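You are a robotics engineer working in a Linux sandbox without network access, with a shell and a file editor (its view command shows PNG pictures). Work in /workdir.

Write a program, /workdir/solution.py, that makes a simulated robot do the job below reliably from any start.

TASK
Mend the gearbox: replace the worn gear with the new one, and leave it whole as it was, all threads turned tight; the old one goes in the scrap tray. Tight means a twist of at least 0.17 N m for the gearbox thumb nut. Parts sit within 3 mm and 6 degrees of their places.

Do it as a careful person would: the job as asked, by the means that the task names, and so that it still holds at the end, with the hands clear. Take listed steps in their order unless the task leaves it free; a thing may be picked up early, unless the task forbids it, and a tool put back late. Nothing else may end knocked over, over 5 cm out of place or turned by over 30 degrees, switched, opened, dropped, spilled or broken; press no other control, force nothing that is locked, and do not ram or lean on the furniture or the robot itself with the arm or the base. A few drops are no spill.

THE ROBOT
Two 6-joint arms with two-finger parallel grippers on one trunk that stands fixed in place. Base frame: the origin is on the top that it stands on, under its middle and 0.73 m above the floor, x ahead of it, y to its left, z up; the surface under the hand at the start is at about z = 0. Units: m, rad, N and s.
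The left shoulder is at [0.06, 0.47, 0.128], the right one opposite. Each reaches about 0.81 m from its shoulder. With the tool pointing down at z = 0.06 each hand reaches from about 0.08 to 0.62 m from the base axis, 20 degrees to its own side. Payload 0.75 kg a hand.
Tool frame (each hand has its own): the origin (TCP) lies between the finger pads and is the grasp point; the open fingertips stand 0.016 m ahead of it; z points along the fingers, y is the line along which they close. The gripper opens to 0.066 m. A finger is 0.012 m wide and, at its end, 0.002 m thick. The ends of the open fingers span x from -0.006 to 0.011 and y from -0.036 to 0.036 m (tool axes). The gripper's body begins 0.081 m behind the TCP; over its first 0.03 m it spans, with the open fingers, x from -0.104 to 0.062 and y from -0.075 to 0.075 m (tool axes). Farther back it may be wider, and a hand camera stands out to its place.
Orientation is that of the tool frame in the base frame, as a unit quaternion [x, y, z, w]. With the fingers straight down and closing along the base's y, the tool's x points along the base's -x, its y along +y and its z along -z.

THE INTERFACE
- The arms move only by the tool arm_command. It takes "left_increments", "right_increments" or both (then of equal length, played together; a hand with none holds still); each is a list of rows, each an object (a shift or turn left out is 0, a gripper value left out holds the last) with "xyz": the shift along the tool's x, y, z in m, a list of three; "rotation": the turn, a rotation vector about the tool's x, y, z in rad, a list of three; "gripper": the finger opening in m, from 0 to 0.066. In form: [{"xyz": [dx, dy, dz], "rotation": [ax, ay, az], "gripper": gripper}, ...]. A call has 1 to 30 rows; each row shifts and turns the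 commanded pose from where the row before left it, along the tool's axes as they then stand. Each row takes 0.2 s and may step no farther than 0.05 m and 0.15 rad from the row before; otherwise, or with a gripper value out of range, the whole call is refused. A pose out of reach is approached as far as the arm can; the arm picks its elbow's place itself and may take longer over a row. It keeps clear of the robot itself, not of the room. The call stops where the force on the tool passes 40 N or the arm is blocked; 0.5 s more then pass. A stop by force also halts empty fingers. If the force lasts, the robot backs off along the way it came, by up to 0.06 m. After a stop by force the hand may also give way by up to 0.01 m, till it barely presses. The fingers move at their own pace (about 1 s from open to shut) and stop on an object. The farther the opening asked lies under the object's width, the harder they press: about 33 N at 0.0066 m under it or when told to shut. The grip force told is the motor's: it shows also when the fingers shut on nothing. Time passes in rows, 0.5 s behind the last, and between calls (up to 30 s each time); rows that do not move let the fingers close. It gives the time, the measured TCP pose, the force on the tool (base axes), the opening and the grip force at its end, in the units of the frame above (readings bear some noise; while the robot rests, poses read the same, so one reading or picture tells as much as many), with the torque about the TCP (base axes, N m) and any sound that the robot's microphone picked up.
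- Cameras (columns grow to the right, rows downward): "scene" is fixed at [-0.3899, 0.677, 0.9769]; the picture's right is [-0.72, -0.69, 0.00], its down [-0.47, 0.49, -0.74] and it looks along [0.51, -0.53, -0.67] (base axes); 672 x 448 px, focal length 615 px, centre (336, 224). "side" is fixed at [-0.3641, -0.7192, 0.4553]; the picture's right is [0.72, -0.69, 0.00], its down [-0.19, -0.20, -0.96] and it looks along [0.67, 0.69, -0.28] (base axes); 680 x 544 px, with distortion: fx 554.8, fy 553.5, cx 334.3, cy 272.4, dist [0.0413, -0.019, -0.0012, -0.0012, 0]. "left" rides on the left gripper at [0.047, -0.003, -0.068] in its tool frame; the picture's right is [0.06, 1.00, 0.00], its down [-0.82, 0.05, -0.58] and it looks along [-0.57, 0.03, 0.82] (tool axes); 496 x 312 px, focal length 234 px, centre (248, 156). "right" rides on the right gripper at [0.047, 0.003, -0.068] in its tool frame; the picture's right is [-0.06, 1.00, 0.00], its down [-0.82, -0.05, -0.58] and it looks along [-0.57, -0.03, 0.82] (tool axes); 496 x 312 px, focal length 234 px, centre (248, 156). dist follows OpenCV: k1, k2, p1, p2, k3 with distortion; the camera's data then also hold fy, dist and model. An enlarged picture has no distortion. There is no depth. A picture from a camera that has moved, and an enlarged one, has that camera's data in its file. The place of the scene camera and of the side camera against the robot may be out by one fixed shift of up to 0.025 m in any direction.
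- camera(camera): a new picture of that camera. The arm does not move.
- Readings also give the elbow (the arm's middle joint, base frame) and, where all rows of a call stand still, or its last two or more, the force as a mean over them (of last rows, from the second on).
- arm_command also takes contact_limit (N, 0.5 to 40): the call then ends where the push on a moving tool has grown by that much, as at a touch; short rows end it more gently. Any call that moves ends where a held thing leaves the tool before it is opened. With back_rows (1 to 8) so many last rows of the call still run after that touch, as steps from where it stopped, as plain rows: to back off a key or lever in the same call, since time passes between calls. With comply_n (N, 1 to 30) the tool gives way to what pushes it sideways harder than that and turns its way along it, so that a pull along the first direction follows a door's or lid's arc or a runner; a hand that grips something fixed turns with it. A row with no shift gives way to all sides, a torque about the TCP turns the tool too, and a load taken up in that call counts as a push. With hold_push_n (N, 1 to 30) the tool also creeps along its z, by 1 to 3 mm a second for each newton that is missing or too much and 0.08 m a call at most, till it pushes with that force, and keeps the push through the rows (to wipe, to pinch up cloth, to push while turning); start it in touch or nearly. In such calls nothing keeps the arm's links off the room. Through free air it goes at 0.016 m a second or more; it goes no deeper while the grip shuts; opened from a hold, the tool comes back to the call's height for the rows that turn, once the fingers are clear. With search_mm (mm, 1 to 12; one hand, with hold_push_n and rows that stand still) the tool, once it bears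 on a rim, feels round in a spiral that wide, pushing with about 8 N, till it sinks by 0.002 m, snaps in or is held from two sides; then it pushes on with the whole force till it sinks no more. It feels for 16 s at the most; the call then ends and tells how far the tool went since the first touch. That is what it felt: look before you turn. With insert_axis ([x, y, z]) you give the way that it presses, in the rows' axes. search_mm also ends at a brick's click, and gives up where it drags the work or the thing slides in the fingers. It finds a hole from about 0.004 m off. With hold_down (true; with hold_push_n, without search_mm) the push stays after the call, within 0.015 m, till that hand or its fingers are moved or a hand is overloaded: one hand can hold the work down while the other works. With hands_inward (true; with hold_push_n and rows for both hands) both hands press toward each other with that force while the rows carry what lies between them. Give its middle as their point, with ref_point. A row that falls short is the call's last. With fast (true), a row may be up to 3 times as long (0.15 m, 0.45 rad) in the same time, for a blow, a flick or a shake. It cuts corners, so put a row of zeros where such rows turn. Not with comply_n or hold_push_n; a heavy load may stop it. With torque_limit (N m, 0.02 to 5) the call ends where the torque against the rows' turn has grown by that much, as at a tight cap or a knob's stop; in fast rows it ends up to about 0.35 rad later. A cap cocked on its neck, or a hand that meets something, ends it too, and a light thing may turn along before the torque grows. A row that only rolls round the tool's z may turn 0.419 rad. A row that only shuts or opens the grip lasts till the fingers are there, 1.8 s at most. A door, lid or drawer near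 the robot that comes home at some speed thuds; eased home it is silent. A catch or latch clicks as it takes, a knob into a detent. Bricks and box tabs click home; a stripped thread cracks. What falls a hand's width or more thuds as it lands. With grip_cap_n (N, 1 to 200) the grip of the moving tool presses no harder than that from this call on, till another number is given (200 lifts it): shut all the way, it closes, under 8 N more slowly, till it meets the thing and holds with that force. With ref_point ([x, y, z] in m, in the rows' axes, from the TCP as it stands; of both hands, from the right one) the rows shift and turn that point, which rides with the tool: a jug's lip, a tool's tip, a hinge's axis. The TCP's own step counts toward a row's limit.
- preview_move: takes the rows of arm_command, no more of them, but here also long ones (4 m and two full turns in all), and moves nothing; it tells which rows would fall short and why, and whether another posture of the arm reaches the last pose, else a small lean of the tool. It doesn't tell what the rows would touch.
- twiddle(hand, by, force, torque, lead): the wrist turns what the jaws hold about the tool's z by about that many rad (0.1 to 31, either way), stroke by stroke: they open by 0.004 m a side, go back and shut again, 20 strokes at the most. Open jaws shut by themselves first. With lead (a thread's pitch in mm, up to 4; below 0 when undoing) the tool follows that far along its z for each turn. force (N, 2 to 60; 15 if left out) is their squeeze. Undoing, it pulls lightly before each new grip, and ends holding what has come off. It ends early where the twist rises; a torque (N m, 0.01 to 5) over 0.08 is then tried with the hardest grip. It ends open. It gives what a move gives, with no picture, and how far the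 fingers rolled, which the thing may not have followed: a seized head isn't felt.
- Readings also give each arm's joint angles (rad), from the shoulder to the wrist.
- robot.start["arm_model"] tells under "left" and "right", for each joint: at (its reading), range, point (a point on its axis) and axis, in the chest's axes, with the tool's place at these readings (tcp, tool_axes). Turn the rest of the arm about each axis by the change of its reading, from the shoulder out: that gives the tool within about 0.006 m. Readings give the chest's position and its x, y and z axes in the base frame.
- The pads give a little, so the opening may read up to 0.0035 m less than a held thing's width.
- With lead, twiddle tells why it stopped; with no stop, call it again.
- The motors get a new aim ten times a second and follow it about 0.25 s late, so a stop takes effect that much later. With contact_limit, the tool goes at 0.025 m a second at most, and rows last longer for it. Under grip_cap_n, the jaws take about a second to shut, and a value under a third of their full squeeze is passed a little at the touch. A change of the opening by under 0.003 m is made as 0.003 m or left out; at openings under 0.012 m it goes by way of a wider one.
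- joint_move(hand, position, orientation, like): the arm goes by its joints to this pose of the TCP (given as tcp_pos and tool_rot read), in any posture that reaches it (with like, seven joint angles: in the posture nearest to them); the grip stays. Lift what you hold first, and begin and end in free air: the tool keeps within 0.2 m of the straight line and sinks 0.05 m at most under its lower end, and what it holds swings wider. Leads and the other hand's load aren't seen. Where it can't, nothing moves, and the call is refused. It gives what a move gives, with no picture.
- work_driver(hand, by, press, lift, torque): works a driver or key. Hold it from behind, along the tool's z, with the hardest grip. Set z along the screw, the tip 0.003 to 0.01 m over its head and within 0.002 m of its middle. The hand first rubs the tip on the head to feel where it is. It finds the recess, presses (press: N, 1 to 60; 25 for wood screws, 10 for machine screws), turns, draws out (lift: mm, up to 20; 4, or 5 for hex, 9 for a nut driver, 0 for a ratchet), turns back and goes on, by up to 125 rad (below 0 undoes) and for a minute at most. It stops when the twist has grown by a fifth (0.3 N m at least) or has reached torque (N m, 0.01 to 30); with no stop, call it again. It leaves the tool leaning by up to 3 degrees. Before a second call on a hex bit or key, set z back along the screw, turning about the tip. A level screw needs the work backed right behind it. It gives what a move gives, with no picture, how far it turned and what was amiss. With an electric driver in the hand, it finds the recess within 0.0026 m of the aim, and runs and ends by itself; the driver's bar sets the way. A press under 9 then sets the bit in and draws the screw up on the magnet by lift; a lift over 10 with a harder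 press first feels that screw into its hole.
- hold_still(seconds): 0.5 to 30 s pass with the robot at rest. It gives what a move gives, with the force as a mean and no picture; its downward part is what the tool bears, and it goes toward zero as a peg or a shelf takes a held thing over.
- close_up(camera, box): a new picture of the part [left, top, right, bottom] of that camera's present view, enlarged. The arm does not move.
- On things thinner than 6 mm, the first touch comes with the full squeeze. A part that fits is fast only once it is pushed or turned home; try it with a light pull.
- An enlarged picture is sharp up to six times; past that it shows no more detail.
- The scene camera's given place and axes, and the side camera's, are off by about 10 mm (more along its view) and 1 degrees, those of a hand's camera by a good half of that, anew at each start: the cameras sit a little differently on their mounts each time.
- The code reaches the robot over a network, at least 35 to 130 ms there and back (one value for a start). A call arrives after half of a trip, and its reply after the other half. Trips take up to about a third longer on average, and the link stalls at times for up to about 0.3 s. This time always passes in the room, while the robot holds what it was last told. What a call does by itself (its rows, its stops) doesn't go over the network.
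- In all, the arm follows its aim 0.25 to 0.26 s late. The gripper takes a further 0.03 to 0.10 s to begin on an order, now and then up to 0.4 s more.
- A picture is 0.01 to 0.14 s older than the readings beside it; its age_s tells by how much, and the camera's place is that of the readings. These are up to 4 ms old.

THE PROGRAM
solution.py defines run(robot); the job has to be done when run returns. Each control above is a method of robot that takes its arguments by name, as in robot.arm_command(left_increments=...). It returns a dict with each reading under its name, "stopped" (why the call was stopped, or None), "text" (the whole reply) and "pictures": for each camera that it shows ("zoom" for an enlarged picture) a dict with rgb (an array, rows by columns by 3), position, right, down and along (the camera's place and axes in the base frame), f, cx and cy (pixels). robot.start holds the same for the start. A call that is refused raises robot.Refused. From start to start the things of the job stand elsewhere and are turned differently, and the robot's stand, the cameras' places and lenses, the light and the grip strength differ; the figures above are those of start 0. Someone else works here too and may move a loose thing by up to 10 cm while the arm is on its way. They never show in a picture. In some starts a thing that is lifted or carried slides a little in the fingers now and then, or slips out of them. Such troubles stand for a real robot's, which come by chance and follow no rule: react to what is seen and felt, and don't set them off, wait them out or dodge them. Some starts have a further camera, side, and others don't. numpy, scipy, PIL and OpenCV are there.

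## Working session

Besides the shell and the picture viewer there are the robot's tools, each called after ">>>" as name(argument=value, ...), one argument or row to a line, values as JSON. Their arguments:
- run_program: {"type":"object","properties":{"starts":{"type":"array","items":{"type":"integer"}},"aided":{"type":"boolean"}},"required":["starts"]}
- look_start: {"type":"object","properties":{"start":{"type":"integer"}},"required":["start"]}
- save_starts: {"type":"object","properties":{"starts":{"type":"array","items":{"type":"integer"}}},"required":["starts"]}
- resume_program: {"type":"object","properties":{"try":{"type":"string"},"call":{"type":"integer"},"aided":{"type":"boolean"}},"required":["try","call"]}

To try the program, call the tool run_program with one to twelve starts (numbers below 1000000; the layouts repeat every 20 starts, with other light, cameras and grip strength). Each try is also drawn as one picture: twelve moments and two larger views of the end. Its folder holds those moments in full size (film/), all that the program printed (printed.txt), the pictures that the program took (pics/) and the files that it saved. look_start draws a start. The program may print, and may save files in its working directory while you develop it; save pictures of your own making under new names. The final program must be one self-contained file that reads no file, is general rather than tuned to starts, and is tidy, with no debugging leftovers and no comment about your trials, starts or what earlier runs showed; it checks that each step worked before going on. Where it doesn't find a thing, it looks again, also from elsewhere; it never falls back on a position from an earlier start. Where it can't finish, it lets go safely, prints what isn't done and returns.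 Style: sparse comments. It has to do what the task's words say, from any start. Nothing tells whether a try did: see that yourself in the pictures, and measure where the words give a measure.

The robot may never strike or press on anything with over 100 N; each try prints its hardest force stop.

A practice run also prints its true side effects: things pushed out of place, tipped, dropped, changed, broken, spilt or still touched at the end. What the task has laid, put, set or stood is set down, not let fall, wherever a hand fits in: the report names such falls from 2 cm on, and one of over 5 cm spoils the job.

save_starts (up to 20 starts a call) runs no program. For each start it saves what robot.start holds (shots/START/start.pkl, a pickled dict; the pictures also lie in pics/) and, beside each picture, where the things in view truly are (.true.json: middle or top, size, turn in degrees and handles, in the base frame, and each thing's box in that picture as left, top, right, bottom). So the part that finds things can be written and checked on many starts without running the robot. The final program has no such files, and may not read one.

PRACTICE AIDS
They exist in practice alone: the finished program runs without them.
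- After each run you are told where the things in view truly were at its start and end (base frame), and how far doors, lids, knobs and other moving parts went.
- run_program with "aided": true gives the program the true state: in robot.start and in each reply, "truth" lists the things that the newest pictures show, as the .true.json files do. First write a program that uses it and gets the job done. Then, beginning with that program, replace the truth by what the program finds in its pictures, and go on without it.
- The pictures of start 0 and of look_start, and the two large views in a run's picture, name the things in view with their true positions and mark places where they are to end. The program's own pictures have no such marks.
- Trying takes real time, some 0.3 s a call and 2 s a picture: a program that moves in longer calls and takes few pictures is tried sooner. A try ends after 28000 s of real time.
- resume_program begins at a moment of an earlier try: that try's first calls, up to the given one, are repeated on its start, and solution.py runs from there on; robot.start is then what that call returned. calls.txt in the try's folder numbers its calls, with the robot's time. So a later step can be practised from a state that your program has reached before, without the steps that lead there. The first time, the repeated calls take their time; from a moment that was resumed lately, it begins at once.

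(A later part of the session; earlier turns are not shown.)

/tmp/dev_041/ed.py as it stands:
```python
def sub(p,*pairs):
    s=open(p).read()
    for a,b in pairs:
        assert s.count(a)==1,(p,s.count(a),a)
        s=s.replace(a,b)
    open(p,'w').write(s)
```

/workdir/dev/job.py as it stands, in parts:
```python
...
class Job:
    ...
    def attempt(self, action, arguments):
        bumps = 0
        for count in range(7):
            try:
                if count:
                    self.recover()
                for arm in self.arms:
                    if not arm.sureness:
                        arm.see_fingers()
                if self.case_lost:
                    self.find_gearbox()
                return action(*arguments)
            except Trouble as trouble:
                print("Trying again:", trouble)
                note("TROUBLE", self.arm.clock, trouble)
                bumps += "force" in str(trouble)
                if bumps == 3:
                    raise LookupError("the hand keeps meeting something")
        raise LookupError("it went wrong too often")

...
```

```bash
cd /workdir; python3 - <<'E'
import sys; sys.path.insert(0,'dev')
from ed import sub
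sub('dev/job.py',('for count in range(7):','for count in range(9):'))
E
python3 dev/build.py final; wc -l solution.py; grep -n 'note(\|show(\|checkpoint\|open(\|import\|#' solution.py | cut -c1-150; python3 -c "
import ast;ast.parse(open('/workdir/solution.py').read())"; cp solution.py dev/final_051.py; cp -r dev /tmp/dev_051
```

```text
unused in edges {'eye'}
unused in hides {'margin', 'eye'}
never used: []
long lines: [] lines 1760
1760 solution.py
6:import cv2
7:import numpy as np
8:from scipy.linalg import block_diag
9:from scipy.spatial.transform import Rotation
12:# ---- Geometry and vision
458:# ---- The things of the job
460:# The gearbox's frame: origin on the bench under the middle shaft, y along the row of shafts toward the worn gear.
596:# ---- The arms
934:# ---- The job
936:REACH = 0.548  # from the shoulder, with the fingers straight down
937:CLEAR = 0.112  # a height over everything on the bench
938:GAP = 0.015  # how much wider than a part the fingers open
939:WRIST = 2.9  # how far the wrist turns to either side
975:    # Where things are
1088:    # Looking
1289:    # Moving
1453:    # Fitting
1515:    # The thumb nuts
1642:    # The job
```

>>> run_program(
  starts=[412,413,414,415,416,417,418,419,420,421,422,423],
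)

```text
start 412: the program ran to its end; ended at 759 s after 441 calls; force stops 0; side effects: none; picture: runs/051_start412/film.png
truly, at the start (base frame, m): output gear middle [0.275, -0.051, 0.048], turned -90.0 degrees; new gear middle [0.35, -0.193, 0.019], turned 28.0 degrees; middle gear middle [0.275, -0.015, 0.058], turned -90.0 degrees; bearing bridge middle [0.275, -0.015, 0.077], turned -90.0 degrees; gearbox thumb nut middle [0.275, 0.073, 0.089], turned -90.0 degrees; gearbox thumb nut middle [0.275, -0.103, 0.089], turned -90.0 degrees; worn gear middle [0.275, 0.021, 0.053], turned -90.0 degrees; scrap top [0.275, 0.163, 0.013], turned -90.0 degrees; gearbox case middle [0.3, -0.015, 0.049], turned -90.0 degrees; gearbox board middle [0.31, -0.015, 0.005], turned -90.0 degrees; scrap tray middle [0.275, 0.163, 0.02], turned -90.0 degrees; gearbox leaflet middle [0.574, 0.008, 0.133], turned -89.0 degrees; dust cloth middle [0.451, 0.374, 0.001], its own corners [[0.318, 0.51, 0.002], [0.314, 0.25, 0.001], [0.577, 0.243, 0.001], [0.58, 0.503, 0.002]], 100% lying open
truly, at the end (base frame, m): output gear middle [0.273, -0.05, 0.048], turned -89.0 degrees; new gear middle [0.271, 0.022, 0.053], turned 29.0 degrees; middle gear middle [0.272, -0.014, 0.058], turned -97.0 degrees; bearing bridge middle [0.272, -0.013, 0.077], turned -88.0 degrees; gearbox thumb nut middle [0.27, 0.074, 0.089], turned 42.0 degrees; gearbox thumb nut middle [0.274, -0.102, 0.089], turned 37.0 degrees; worn gear middle [0.276, 0.159, 0.023], turned -90.0 degrees; scrap top [0.276, 0.163, 0.013], turned -90.0 degrees; dust cloth middle [0.451, 0.374, 0.001], its own corners [[0.318, 0.51, 0.002], [0.314, 0.25, 0.001], [0.577, 0.243, 0.001],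 [0.58, 0.503, 0.002]], 100% lying open; scrap tray middle [0.276, 0.163, 0.02], turned -90.0 degrees; gearbox case middle [0.297, -0.013, 0.049], turned -89.0 degrees; gearbox board middle [0.312, -0.014, 0.005], turned -90.0 degrees
Trying again: the middle gear is not where it was
The gearbox is mended.

start 413: the program ran to its end; ended at 717 s after 414 calls; force stops 0; side effects: none; picture: runs/051_start413/film.png
truly, at the start (base frame, m): output gear middle [0.175, -0.101, 0.048], turned -90.0 degrees; new gear middle [0.305, -0.162, 0.019], turned -110.0 degrees; middle gear middle [0.175, -0.065, 0.058], turned -90.0 degrees; bearing bridge middle [0.175, -0.065, 0.077], turned -90.0 degrees; gearbox thumb nut middle [0.175, 0.023, 0.089], turned -90.0 degrees; gearbox thumb nut middle [0.175, -0.153, 0.089], turned -90.0 degrees; worn gear middle [0.175, -0.029, 0.053], turned -90.0 degrees; scrap top [0.175, 0.113, 0.013], turned -90.0 degrees; gearbox leaflet middle [0.48, -0.063, 0.133], turned -91.0 degrees; gearbox case middle [0.2, -0.065, 0.049], turned -90.0 degrees; gearbox board middle [0.21, -0.065, 0.005], turned -90.0 degrees; scrap tray middle [0.175, 0.113, 0.02], turned -90.0 degrees; dust cloth middle [0.351, 0.324, 0.001], its own corners [[0.218, 0.46, 0.002], [0.214, 0.2, 0.001], [0.477, 0.193, 0.001], [0.48, 0.453, 0.002]], 100% lying open
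truly, at the end (base frame, m): output gear middle [0.175, -0.097, 0.048], turned -90.0 degrees; new gear middle [0.175, -0.025, 0.053], turned -106.0 degrees; middle gear middle [0.175, -0.061, 0.058], turned -90.0 degrees; bearing bridge middle [0.175, -0.061, 0.077], turned -90.0 degrees; gearbox thumb nut middle [0.175, 0.027, 0.089], turned 34.0 degrees; gearbox thumb nut middle [0.188, -0.106, 0.09], turned -97.0 degrees; worn gear middle [0.174, 0.113, 0.023], turned -91.0 degrees; scrap top [0.175, 0.114, 0.013], turned -90.0 degrees; dust cloth middle [0.351, 0.324, 0.001], its own corners [[0.218, 0.46, 0.002], [0.214, 0.2, 0.001], [0.477, 0.193, 0.001], [0.48, 0.453, 0.002]], 100% lying open; gearbox leaflet middle [0.48, -0.063, 0.133], turned -91.0 degrees; scrap tray middle [0.175, 0.114, 0.02], turned -90.0 degrees; gearbox board middle [0.21, -0.063, 0.005], turned -90.0 degrees; gearbox case middle [0.2, -0.061, 0.049], turned -90.0 degrees
Trying again: the thumb nut can't be seen
Trying again: the thumb nut can't be seen
Trying again: the thumb nut can't be seen
Trying again: the thumb nut can't be seen
Trying again: the thumb nut can't be seen
Trying again: the thumb nut can't be seen
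Trying again: the thumb nut can't be seen
Trying again: the thumb nut can't be seen
Trying again: the thumb nut can't be seen
Giving up at 'screw the thumb nut on tight': it went wrong too often.
Not done: screw the thumb nut on tight.

start 414: the program ran to its end; ended at 710 s after 400 calls; force stops 0; side effects: none; picture: runs/051_start414/film.png
truly, at the start (base frame, m): output gear middle [0.175, -0.151, 0.048], turned -90.0 degrees; new gear middle [0.292, -0.303, 0.019], turned 77.0 degrees; middle gear middle [0.175, -0.115, 0.058], turned -90.0 degrees; bearing bridge middle [0.175, -0.115, 0.077], turned -90.0 degrees; gearbox thumb nut middle [0.175, -0.027, 0.089], turned -90.0 degrees; gearbox thumb nut middle [0.175, -0.203, 0.089], turned -90.0 degrees; worn gear middle [0.175, -0.079, 0.053], turned -90.0 degrees; scrap top [0.175, 0.063, 0.013], turned -90.0 degrees; dust cloth middle [0.351, 0.274, 0.001], its own corners [[0.218, 0.41, 0.002], [0.214, 0.15, 0.001], [0.477, 0.143, 0.001], [0.48, 0.403, 0.002]], 100% lying open; gearbox leaflet middle [0.475, -0.113, 0.133], turned -90.0 degrees; gearbox board middle [0.21, -0.115, 0.005], turned -90.0 degrees; gearbox case middle [0.2, -0.115, 0.049], turned -90.0 degrees
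truly, at the end (base frame, m): output gear middle [0.173, -0.151, 0.048], turned -91.0 degrees; new gear middle [0.174, -0.079, 0.053], turned 76.0 degrees; middle gear middle [0.174, -0.115, 0.058], turned -92.0 degrees; bearing bridge middle [0.173, -0.116, 0.077], turned -91.0 degrees; gearbox thumb nut middle [0.175, -0.027, 0.089], turned 68.0 degrees; gearbox thumb nut middle [0.171, -0.203, 0.089], turned 34.0 degrees; worn gear middle [0.178, 0.061, 0.023], turned -90.0 degrees; scrap top [0.176, 0.06, 0.013], turned -90.0 degrees; dust cloth middle [0.351, 0.274, 0.001], its own corners [[0.218, 0.41, 0.002], [0.214, 0.15, 0.001], [0.477, 0.143, 0.001], [0.48, 0.403, 0.002]], 100% lying open; gearbox leaflet middle [0.475, -0.113, 0.133], turned -90.0 degrees; gearbox board middle [0.211, -0.118, 0.005], turned -90.0 degrees; gearbox case middle [0.198, -0.116, 0.049], turned -91.0 degrees; scrap tray middle [0.176, 0.06, 0.02], turned -90.0 degrees
The gearbox is mended.

start 415: the program ran to its end; ended at 758 s after 440 calls; force stops 0; side effects: none; picture: runs/051_start415/film.png
truly, at the start (base frame, m): output gear middle [0.325, -0.051, 0.048], turned -90.0 degrees; new gear middle [0.445, -0.183, 0.019], turned 161.0 degrees; middle gear middle [0.325, -0.015, 0.058], turned -90.0 degrees; bearing bridge middle [0.325, -0.015, 0.077], turned -90.0 degrees; gearbox thumb nut middle [0.325, 0.073, 0.089], turned -90.0 degrees; gearbox thumb nut middle [0.325, -0.103, 0.089], turned -90.0 degrees; worn gear middle [0.325, 0.021, 0.053], turned -90.0 degrees; scrap top [0.325, 0.163, 0.013], turned -90.0 degrees; gearbox case middle [0.35, -0.015, 0.049], turned -90.0 degrees; scrap tray middle [0.325, 0.163, 0.02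], turned -90.0 degrees; gearbox board middle [0.36, -0.015, 0.005], turned -90.0 degrees; gearbox leaflet middle [0.632, -0.031, 0.133], turned -89.0 degrees; dust cloth middle [0.501, 0.374, 0.001], its own corners [[0.368, 0.51, 0.002], [0.364, 0.25, 0.001], [0.627, 0.243, 0.001], [0.63, 0.503, 0.002]], 100% lying open
truly, at the end (base frame, m): output gear middle [0.326, -0.05, 0.048], turned -89.0 degrees; new gear middle [0.325, 0.022, 0.053], turned 172.0 degrees; middle gear middle [0.326, -0.014, 0.058], turned -89.0 degrees; bearing bridge middle [0.326, -0.013, 0.077], turned -89.0 degrees; gearbox thumb nut middle [0.324, 0.075, 0.089], turned 37.0 degrees; gearbox thumb nut middle [0.326, -0.101, 0.089], turned 40.0 degrees; worn gear middle [0.324, 0.162, 0.023], turned -90.0 degrees; scrap top [0.324, 0.164, 0.013], turned -90.0 degrees; dust cloth middle [0.501, 0.374, 0.001], its own corners [[0.368, 0.51, 0.002], [0.364, 0.25, 0.001], [0.627, 0.243, 0.001], [0.63, 0.503, 0.002]], 100% lying open; scrap tray middle [0.324, 0.164, 0.02], turned -90.0 degrees; gearbox case middle [0.35, -0.013, 0.049], turned -89.0 degrees; gearbox board middle [0.36, -0.013, 0.005], turned -90.0 degrees
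Trying again: the new gear is not where it was
The gearbox is mended.

start 416: the program ran to its end; ended at 819 s after 495 calls; force stops 0; side effects: none; picture: runs/051_start416/film.png
truly, at the start (base frame, m): output gear middle [0.175, -0.051, 0.048], turned -90.0 degrees; new gear middle [0.25, -0.247, 0.016], turned -90.0 degrees; middle gear middle [0.175, -0.015, 0.058], turned -90.0 degrees; bearing bridge middle [0.175, -0.015, 0.077], turned -90.0 degrees; gearbox thumb nut middle [0.175, 0.073, 0.089], turned -90.0 degrees; gearbox thumb nut middle [0.175, -0.103, 0.089], turned -90.0 degrees; worn gear middle [0.175, 0.021, 0.053], turned -90.0 degrees; scrap top [0.175, 0.163, 0.013], turned -90.0 degrees; dust cloth middle [0.351, 0.374, 0.001], its own corners [[0.218, 0.51, 0.002], [0.214, 0.25, 0.001], [0.477, 0.243, 0.001], [0.48, 0.503, 0.002]], 100% lying open; gearbox case middle [0.2, -0.015, 0.049], turned -90.0 degrees; gearbox leaflet middle [0.478, -0.004, 0.133], turned -91.0 degrees; gearbox board middle [0.21, -0.015, 0.005], turned -90.0 degrees; scrap tray middle [0.175, 0.163, 0.02], turned -90.0 degrees
truly, at the end (base frame, m): output gear middle [0.175, -0.052, 0.048], turned -91.0 degrees; new gear middle [0.176, 0.021, 0.053], turned -81.0 degrees; middle gear middle [0.176, -0.016, 0.058], turned -91.0 degrees; bearing bridge middle [0.176, -0.016, 0.077], turned -91.0 degrees; gearbox thumb nut middle [0.177, 0.072, 0.089], turned 40.0 degrees; gearbox thumb nut middle [0.174, -0.104, 0.089], turned 35.0 degrees; worn gear middle [0.177, 0.16, 0.023], turned -79.0 degrees; scrap top [0.175, 0.162, 0.013], turned -90.0 degrees; dust cloth middle [0.351, 0.374, 0.001], its own corners [[0.218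, 0.51, 0.002], [0.214, 0.25, 0.001], [0.477, 0.243, 0.001], [0.48, 0.503, 0.002]], 100% lying open; scrap tray middle [0.175, 0.162, 0.02], turned -90.0 degrees; gearbox leaflet middle [0.478, -0.004, 0.133], turned -91.0 degrees
Trying again: the thumb nut is not where it was
The gearbox is mended.

start 417: the program ran to its end; ended at 754 s after 423 calls; force stops 0; side effects: none; picture: runs/051_start417/film.png
truly, at the start (base frame, m): output gear middle [0.325, -0.101, 0.048], turned -90.0 degrees; new gear middle [0.336, -0.216, 0.019], turned -3.0 degrees; middle gear middle [0.325, -0.065, 0.058], turned -90.0 degrees; bearing bridge middle [0.325, -0.065, 0.077], turned -90.0 degrees; gearbox thumb nut middle [0.325, 0.023, 0.089], turned -90.0 degrees; gearbox thumb nut middle [0.325, -0.153, 0.089], turned -90.0 degrees; worn gear middle [0.325, -0.029, 0.053], turned -90.0 degrees; scrap top [0.325, 0.113, 0.013], turned -90.0 degrees; scrap tray middle [0.325, 0.113, 0.02], turned -90.0 degrees; gearbox case middle [0.35, -0.065, 0.049], turned -90.0 degrees; gearbox board middle [0.36, -0.065, 0.005], turned -90.0 degrees; dust cloth middle [0.501, 0.324, 0.001], its own corners [[0.368, 0.46, 0.002], [0.364, 0.2, 0.001], [0.627, 0.193, 0.001], [0.63, 0.453, 0.002]], 100% lying open; gearbox leaflet middle [0.633, -0.044, 0.133], turned -89.0 degrees
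truly, at the end (base frame, m): output gear middle [0.323, -0.099, 0.048], turned -90.0 degrees; new gear middle [0.323, -0.026, 0.053], turned -5.0 degrees; middle gear middle [0.323, -0.062, 0.058], turned -91.0 degrees; bearing bridge middle [0.323, -0.062, 0.077], turned -90.0 degrees; gearbox thumb nut middle [0.323, 0.025, 0.089], turned 26.0 degrees; gearbox thumb nut middle [0.323, -0.151, 0.089], turned 42.0 degrees; worn gear middle [0.326, 0.113, 0.023], turned -89.0 degrees; scrap top [0.325, 0.113, 0.013], turned -90.0 degrees; dust cloth middle [0.501, 0.324, 0.001], its own corners [[0.368, 0.46, 0.002], [0.364, 0.2, 0.001], [0.627, 0.193, 0.001], [0.63, 0.453, 0.002]], 100% lying open; scrap tray middle [0.325, 0.113, 0.02], turned -90.0 degrees; gearbox case middle [0.348, -0.063, 0.049], turned -90.0 degrees; gearbox board middle [0.36, -0.064, 0.005], turned -90.0 degrees
Trying again: the worn gear is not where it was
Trying again: the new gear is not where it was
The gearbox is mended.

start 418: the program ran to its end; ended at 657 s after 374 calls; force stops 0; side effects: none; picture: runs/051_start418/film.png
truly, at the start (base frame, m): output gear middle [0.225, -0.101, 0.048], turned -90.0 degrees; new gear middle [0.262, -0.282, 0.019], turned 27.0 degrees; middle gear middle [0.225, -0.065, 0.058], turned -90.0 degrees; bearing bridge middle [0.225, -0.065, 0.077], turned -90.0 degrees; gearbox thumb nut middle [0.225, 0.023, 0.089], turned -90.0 degrees; gearbox thumb nut middle [0.225, -0.153, 0.089], turned -90.0 degrees; worn gear middle [0.225, -0.029, 0.053], turned -90.0 degrees; scrap top [0.225, 0.113, 0.013], turned -90.0 degrees; scrap tray middle [0.225, 0.113, 0.02], turned -90.0 degrees; gearbox case middle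 [0.25, -0.065, 0.049], turned -90.0 degrees; gearbox board middle [0.26, -0.065, 0.005], turned -90.0 degrees; gearbox leaflet middle [0.531, -0.069, 0.133], turned -89.0 degrees; dust cloth middle [0.401, 0.324, 0.001], its own corners [[0.268, 0.46, 0.002], [0.264, 0.2, 0.001], [0.527, 0.193, 0.001], [0.53, 0.453, 0.002]], 100% lying open
truly, at the end (base frame, m): output gear middle [0.223, -0.101, 0.048], turned -89.0 degrees; new gear middle [0.222, -0.029, 0.053], turned 27.0 degrees; middle gear middle [0.222, -0.065, 0.058], turned -90.0 degrees; bearing bridge middle [0.222, -0.065, 0.077], turned -89.0 degrees; gearbox thumb nut middle [0.222, 0.023, 0.089], turned 41.0 degrees; gearbox thumb nut middle [0.223, -0.153, 0.089], turned 39.0 degrees; worn gear middle [0.226, 0.111, 0.023], turned -89.0 degrees; scrap top [0.225, 0.114, 0.013], turned -90.0 degrees; dust cloth middle [0.401, 0.324, 0.001], its own corners [[0.268, 0.46, 0.002], [0.264, 0.2, 0.001], [0.527, 0.193, 0.001], [0.53, 0.453, 0.002]], 100% lying open; scrap tray middle [0.225, 0.114, 0.02], turned -90.0 degrees; gearbox leaflet middle [0.531, -0.069, 0.133], turned -89.0 degrees; gearbox case middle [0.247, -0.065, 0.049], turned -90.0 degrees; gearbox board middle [0.261, -0.064, 0.005], turned -90.0 degrees
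The gearbox is mended.

start 419: the program ran to its end; ended at 740 s after 401 calls; force stops 0; side effects: none; picture: runs/051_start419/film.png
truly, at the start (base frame, m): output gear middle [0.275, -0.001, 0.048], turned -90.0 degrees; new gear middle [0.414, -0.144, 0.019], turned -44.0 degrees; middle gear middle [0.275, 0.035, 0.058], turned -90.0 degrees; bearing bridge middle [0.275, 0.035, 0.077], turned -90.0 degrees; gearbox thumb nut middle [0.275, 0.123, 0.089], turned -90.0 degrees; gearbox thumb nut middle [0.275, -0.053, 0.089], turned -90.0 degrees; worn gear middle [0.275, 0.071, 0.053], turned -90.0 degrees; scrap top [0.275, 0.213, 0.013], turned -90.0 degrees; gearbox case middle [0.3, 0.035, 0.049], turned -90.0 degrees; gearbox board middle [0.31, 0.035, 0.005], turned -90.0 degrees; gearbox leaflet middle [0.575, 0.03, 0.133], turned -91.0 degrees; scrap tray middle [0.275, 0.213, 0.02], turned -90.0 degrees; dust cloth middle [0.451, 0.424, 0.001], its own corners [[0.318, 0.56, 0.002], [0.314, 0.3, 0.001], [0.577, 0.293, 0.001], [0.58, 0.553, 0.002]], 100% lying open
truly, at the end (base frame, m): output gear middle [0.274, 0.001, 0.048], turned -89.0 degrees; new gear middle [0.274, 0.073, 0.053], turned -43.0 degrees; middle gear middle [0.274, 0.037, 0.058], turned -89.0 degrees; bearing bridge middle [0.274, 0.037, 0.077], turned -89.0 degrees; gearbox thumb nut middle [0.273, 0.125, 0.089], turned 43.0 degrees; gearbox thumb nut middle [0.275, -0.051, 0.089], turned 30.0 degrees; worn gear middle [0.276, 0.214, 0.023], turned -90.0 degrees; scrap top [0.275, 0.213, 0.013], turned -90.0 degrees; dust cloth middle [0.451, 0.424, 0.001], its own corners [[0.318, 0.56, 0.002], [0.314, 0.3, 0.001], [0.577, 0.293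, 0.001], [0.58, 0.553, 0.002]], 100% lying open; scrap tray middle [0.275, 0.213, 0.02], turned -90.0 degrees; gearbox case middle [0.299, 0.037, 0.049], turned -89.0 degrees; gearbox board middle [0.31, 0.036, 0.005], turned -90.0 degrees
The gearbox is mended.

start 420: the program ran to its end; ended at 775 s after 442 calls; force stops 0; side effects: none; picture: runs/051_start420/film.png
truly, at the start (base frame, m): output gear middle [0.175, -0.001, 0.048], turned -90.0 degrees; new gear middle [0.295, -0.178, 0.019], turned 165.0 degrees; middle gear middle [0.175, 0.035, 0.058], turned -90.0 degrees; bearing bridge middle [0.175, 0.035, 0.077], turned -90.0 degrees; gearbox thumb nut middle [0.175, 0.123, 0.089], turned -90.0 degrees; gearbox thumb nut middle [0.175, -0.053, 0.089], turned -90.0 degrees; worn gear middle [0.175, 0.071, 0.053], turned -90.0 degrees; scrap top [0.175, 0.213, 0.013], turned -90.0 degrees; dust cloth middle [0.351, 0.424, 0.001], its own corners [[0.218, 0.56, 0.002], [0.214, 0.3, 0.001], [0.477, 0.293, 0.001], [0.48, 0.553, 0.002]], 100% lying open; scrap tray middle [0.175, 0.213, 0.02], turned -90.0 degrees; gearbox case middle [0.2, 0.035, 0.049], turned -90.0 degrees; gearbox leaflet middle [0.486, 0.026, 0.133], turned -91.0 degrees; gearbox board middle [0.21, 0.035, 0.005], turned -90.0 degrees
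truly, at the end (base frame, m): output gear middle [0.17, -0.006, 0.048], turned -90.0 degrees; new gear middle [0.171, 0.066, 0.053], turned 167.0 degrees; middle gear middle [0.171, 0.03, 0.058], turned -90.0 degrees; bearing bridge middle [0.17, 0.03, 0.077], turned -90.0 degrees; gearbox thumb nut middle [0.171, 0.118, 0.089], turned 37.0 degrees; gearbox thumb nut middle [0.17, -0.058, 0.089], turned 37.0 degrees; worn gear middle [0.177, 0.208, 0.023], turned -89.0 degrees; scrap top [0.174, 0.211, 0.013], turned -90.0 degrees; dust cloth middle [0.351, 0.424, 0.001], its own corners [[0.218, 0.56, 0.002], [0.214, 0.3, 0.001], [0.477, 0.293, 0.001], [0.48, 0.553, 0.002]], 100% lying open; scrap tray middle [0.174, 0.211, 0.02], turned -90.0 degrees; gearbox leaflet middle [0.486, 0.026, 0.133], turned -91.0 degrees; gearbox board middle [0.209, 0.032, 0.005], turned -90.0 degrees; gearbox case middle [0.196, 0.03, 0.049], turned -91.0 degrees
Trying again: the new gear sat askew in the fingers
The gearbox is mended.

start 421: the program ran to its end; ended at 710 s after 415 calls; force stops 0; side effects: none; picture: runs/051_start421/film.png
truly, at the start (base frame, m): output gear middle [0.225, -0.051, 0.048], turned -90.0 degrees; new gear middle [0.261, -0.226, 0.019], turned 34.0 degrees; middle gear middle [0.225, -0.015, 0.058], turned -90.0 degrees; bearing bridge middle [0.225, -0.015, 0.077], turned -90.0 degrees; gearbox thumb nut middle [0.225, 0.073, 0.089], turned -90.0 degrees; gearbox thumb nut middle [0.225, -0.103, 0.089], turned -90.0 degrees; worn gear middle [0.225, 0.021, 0.053], turned -90.0 degrees; scrap top [0.225, 0.163, 0.013], turned -90.0 degrees; scrap tray middle [0.225, 0.163, 0.02], turned -90.0 degrees; gearbox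 case middle [0.25, -0.015, 0.049], turned -90.0 degrees; gearbox leaflet middle [0.528, -0.025, 0.133], turned -89.0 degrees; gearbox board middle [0.26, -0.015, 0.005], turned -90.0 degrees; dust cloth middle [0.401, 0.374, 0.001], its own corners [[0.268, 0.51, 0.002], [0.264, 0.25, 0.001], [0.527, 0.243, 0.001], [0.53, 0.503, 0.002]], 100% lying open
truly, at the end (base frame, m): output gear middle [0.219, -0.049, 0.048], turned -91.0 degrees; new gear middle [0.22, 0.022, 0.053], turned 33.0 degrees; middle gear middle [0.219, -0.013, 0.058], turned -91.0 degrees; bearing bridge middle [0.22, -0.013, 0.077], turned -91.0 degrees; gearbox thumb nut middle [0.221, 0.075, 0.089], turned -5.0 degrees; gearbox thumb nut middle [0.218, -0.101, 0.089], turned 34.0 degrees; worn gear middle [0.225, 0.16, 0.023], turned -91.0 degrees; scrap top [0.225, 0.163, 0.013], turned -90.0 degrees; dust cloth middle [0.401, 0.374, 0.001], its own corners [[0.268, 0.51, 0.002], [0.264, 0.25, 0.001], [0.527, 0.243, 0.001], [0.53, 0.503, 0.002]], 100% lying open; scrap tray middle [0.225, 0.163, 0.02], turned -90.0 degrees; gearbox leaflet middle [0.528, -0.025, 0.133], turned -89.0 degrees; gearbox board middle [0.26, -0.015, 0.005], turned -90.0 degrees
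The gearbox is mended.

start 422: the program ran to its end; ended at 693 s after 385 calls; force stops 0; side effects: none; picture: runs/051_start422/film.png
truly, at the start (base frame, m): output gear middle [0.175, -0.151, 0.048], turned -90.0 degrees; new gear middle [0.267, -0.354, 0.015], turned -6.0 degrees; middle gear middle [0.175, -0.115, 0.058], turned -90.0 degrees; bearing bridge middle [0.175, -0.115, 0.077], turned -90.0 degrees; gearbox thumb nut middle [0.175, -0.027, 0.089], turned -90.0 degrees; gearbox thumb nut middle [0.175, -0.203, 0.089], turned -90.0 degrees; worn gear middle [0.175, -0.079, 0.053], turned -90.0 degrees; scrap top [0.175, 0.063, 0.013], turned -90.0 degrees; gearbox leaflet middle [0.481, -0.131, 0.133], turned -88.0 degrees; dust cloth middle [0.351, 0.274, 0.001], its own corners [[0.218, 0.41, 0.002], [0.214, 0.15, 0.001], [0.477, 0.143, 0.001], [0.48, 0.403, 0.002]], 100% lying open; gearbox case middle [0.2, -0.115, 0.049], turned -90.0 degrees; gearbox board middle [0.21, -0.115, 0.005], turned -90.0 degrees
truly, at the end (base frame, m): output gear middle [0.172, -0.151, 0.048], turned -91.0 degrees; new gear middle [0.173, -0.079, 0.053], turned -8.0 degrees; middle gear middle [0.172, -0.114, 0.058], turned -92.0 degrees; bearing bridge middle [0.172, -0.115, 0.077], turned -91.0 degrees; gearbox thumb nut middle [0.173, -0.027, 0.089], turned 37.0 degrees; gearbox thumb nut middle [0.171, -0.203, 0.089], turned 40.0 degrees; worn gear middle [0.178, 0.067, 0.023], turned -83.0 degrees; scrap top [0.176, 0.065, 0.013], turned -90.0 degrees; dust cloth middle [0.351, 0.274, 0.001], its own corners [[0.218, 0.41, 0.002], [0.214, 0.15, 0.001], [0.477, 0.143, 0.001], [0.48, 0.403, 0.002]], 100% lying open;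 gearbox leaflet middle [0.481, -0.131, 0.133], turned -88.0 degrees; gearbox board middle [0.211, -0.112, 0.005], turned -90.0 degrees; gearbox case middle [0.197, -0.115, 0.049], turned -91.0 degrees; scrap tray middle [0.176, 0.065, 0.02], turned -90.0 degrees
The gearbox is mended.

start 423: the program ran to its end; ended at 745 s after 443 calls; force stops 0; side effects: none; picture: runs/051_start423/film.png
truly, at the start (base frame, m): output gear middle [0.225, -0.051, 0.048], turned -90.0 degrees; new gear middle [0.273, -0.228, 0.019], turned -110.0 degrees; middle gear middle [0.225, -0.015, 0.058], turned -90.0 degrees; bearing bridge middle [0.225, -0.015, 0.077], turned -90.0 degrees; gearbox thumb nut middle [0.225, 0.073, 0.089], turned -90.0 degrees; gearbox thumb nut middle [0.225, -0.103, 0.089], turned -90.0 degrees; worn gear middle [0.225, 0.021, 0.053], turned -90.0 degrees; scrap top [0.225, 0.163, 0.013], turned -90.0 degrees; gearbox leaflet middle [0.525, -0.015, 0.133], turned -90.0 degrees; gearbox case middle [0.25, -0.015, 0.049], turned -90.0 degrees; gearbox board middle [0.26, -0.015, 0.005], turned -90.0 degrees; scrap tray middle [0.225, 0.163, 0.02], turned -90.0 degrees; dust cloth middle [0.401, 0.374, 0.001], its own corners [[0.268, 0.51, 0.002], [0.264, 0.25, 0.001], [0.527, 0.243, 0.001], [0.53, 0.503, 0.002]], 100% lying open
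truly, at the end (base frame, m): output gear middle [0.226, -0.046, 0.048], turned -89.0 degrees; new gear middle [0.225, 0.026, 0.053], turned -105.0 degrees; middle gear middle [0.226, -0.01, 0.058], turned -90.0 degrees; bearing bridge middle [0.226, -0.01, 0.077], turned -89.0 degrees; gearbox thumb nut middle [0.225, 0.078, 0.089], turned 23.0 degrees; gearbox thumb nut middle [0.227, -0.098, 0.089], turned 28.0 degrees; worn gear middle [0.228, 0.163, 0.023], turned -90.0 degrees; scrap top [0.226, 0.165, 0.013], turned -90.0 degrees; dust cloth middle [0.401, 0.374, 0.001], its own corners [[0.268, 0.51, 0.002], [0.264, 0.25, 0.001], [0.527, 0.243, 0.001], [0.53, 0.503, 0.002]], 100% lying open; scrap tray middle [0.226, 0.165, 0.02], turned -90.0 degrees; gearbox leaflet middle [0.525, -0.015, 0.133], turned -90.0 degrees
Trying again: the thumb nut is not where it was
The gearbox is mended.
```

```bash
cd /workdir; ls runs | tail -15; ls runs/051_start413 runs/051_start413/film; cat runs/051_start413/printed.txt; cat runs/051_start413/calls.txt | tail -150 | cut -c1-220
```

```text
048_start263
049_start262
050_start253
051_start412
051_start413
051_start414
051_start415
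051_start416
051_start417
051_start418
051_start419
051_start420
051_start421
051_start422
051_start423
runs/051_start413:
calls.txt
film
film.png
pics
printed.txt
solution.py

runs/051_start413/film:
00_0s.png
01_28s.png
02_49s.png
03_90s.png
04_121s.png
05_173s.png
06_221s.png
07_305s.png
08_383s.png
09_534s.png
10_631s.png
11_717s.png
Trying again: the thumb nut can't be seen
Trying again: the thumb nut can't be seen
Trying again: the thumb nut can't be seen
Trying again: the thumb nut can't be seen
Trying again: the thumb nut can't be seen
Trying again: the thumb nut can't be seen
Trying again: the thumb nut can't be seen
Trying again: the thumb nut can't be seen
Trying again: the thumb nut can't be seen
Giving up at 'screw the thumb nut on tight': it went wrong too often.
Not done: screw the thumb nut on tight.
265 475.8 s arm_command
266 477.0 s arm_command
267 481.0 s arm_command
268 485.0 s arm_command
269 485.1 s camera
270 486.8 s arm_command
271 490.9 s arm_command
272 495.0 s arm_command
273 496.2 s arm_command
274 501.1 s arm_command
275 505.2 s arm_command
276 505.3 s camera
277 507.1 s arm_command
278 508.3 s arm_command
279 509.5 s arm_command
280 520.8 s arm_command
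281 524.8 s arm_command
282 526.0 s arm_command
283 533.6 s arm_command
284 535.4 s arm_command
285 535.5 s camera
286 537.4 s arm_command
287 538.7 s arm_command
288 539.9 s arm_command
289 540.9 s arm_command
290 541.9 s arm_command
291 542.9 s arm_command
292 543.9 s arm_command
293 544.9 s arm_command
294 545.9 s arm_command
295 547.0 s arm_command
296 548.0 s arm_command
297 549.0 s arm_command
298 550.0 s arm_command
299 551.0 s arm_command
300 552.0 s arm_command
301 553.1 s arm_command
302 554.1 s arm_command
303 555.1 s arm_command
304 556.1 s arm_command
305 557.1 s arm_command
306 558.1 s arm_command
307 559.1 s arm_command
308 559.2 s camera
309 561.6 s arm_command
310 566.2 s arm_command
311 569.9 s arm_command
312 570.0 s camera
313 572.7 s arm_command
314 572.8 s camera
315 574.4 s arm_command
316 575.6 s arm_command
317 576.8 s arm_command
318 578.0 s arm_command
319 579.2 s arm_command
320 580.7 s arm_command
321 583.7 s arm_command
322 583.8 s camera
323 586.9 s arm_command
324 588.5 s arm_command
325 588.6 s camera
326 590.2 s arm_command
327 591.5 s arm_command
328 592.7 s arm_command
329 594.5 s arm_command
330 598.3 s arm_command
331 599.6 s arm_command
332 599.7 s camera
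333 601.4 s arm_command
334 605.5 s arm_command
335 605.5 s camera
336 607.1 s arm_command
337 609.0 s arm_command
338 611.0 s arm_command
339 612.2 s arm_command
340 612.3 s camera
341 615.1 s arm_command
342 615.2 s camera
343 616.8 s arm_command
344 618.6 s arm_command
345 618.7 s camera
346 620.4 s arm_command
347 622.2 s arm_command
348 624.2 s arm_command
349 625.4 s arm_command
350 625.5 s camera
351 628.4 s arm_command
352 628.5 s camera
353 630.9 s arm_command
354 631.0 s camera
355 632.5 s arm_command
356 634.6 s arm_command
357 636.6 s arm_command
358 637.8 s arm_command
359 637.9 s camera
360 640.9 s arm_command
361 641.0 s camera
362 642.5 s arm_command
363 644.3 s arm_command
364 644.4 s camera
365 646.0 s arm_command
366 647.9 s arm_command
367 649.9 s arm_command
368 651.2 s arm_command
369 651.3 s camera
370 654.2 s arm_command
371 654.3 s camera
372 656.8 s arm_command
373 656.8 s camera
374 658.4 s arm_command
375 660.4 s arm_command
376 662.5 s arm_command
377 663.6 s arm_command
378 663.8 s camera
379 666.8 s arm_command
380 666.9 s camera
381 668.4 s arm_command
382 669.6 s arm_command
383 671.4 s arm_command
384 671.6 s camera
385 673.2 s arm_command
386 675.0 s arm_command
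387 677.0 s arm_command
388 678.2 s arm_command
389 678.4 s camera
390 681.4 s arm_command
391 681.5 s camera
392 683.8 s arm_command
393 684.0 s camera
394 685.6 s arm_command
395 687.6 s arm_command
396 689.6 s arm_command
397 690.9 s arm_command
398 691.0 s camera
399 694.0 s arm_command
400 694.1 s camera
401 696.5 s arm_command
402 696.6 s camera
403 698.2 s arm_command
404 700.0 s arm_command
405 702.1 s arm_command
406 703.3 s arm_command
407 703.4 s camera
408 706.3 s arm_command
409 706.4 s camera
410 708.8 s arm_command
411 709.0 s camera
412 710.9 s arm_command
413 712.7 s arm_command
414 716.5 s arm_command
```

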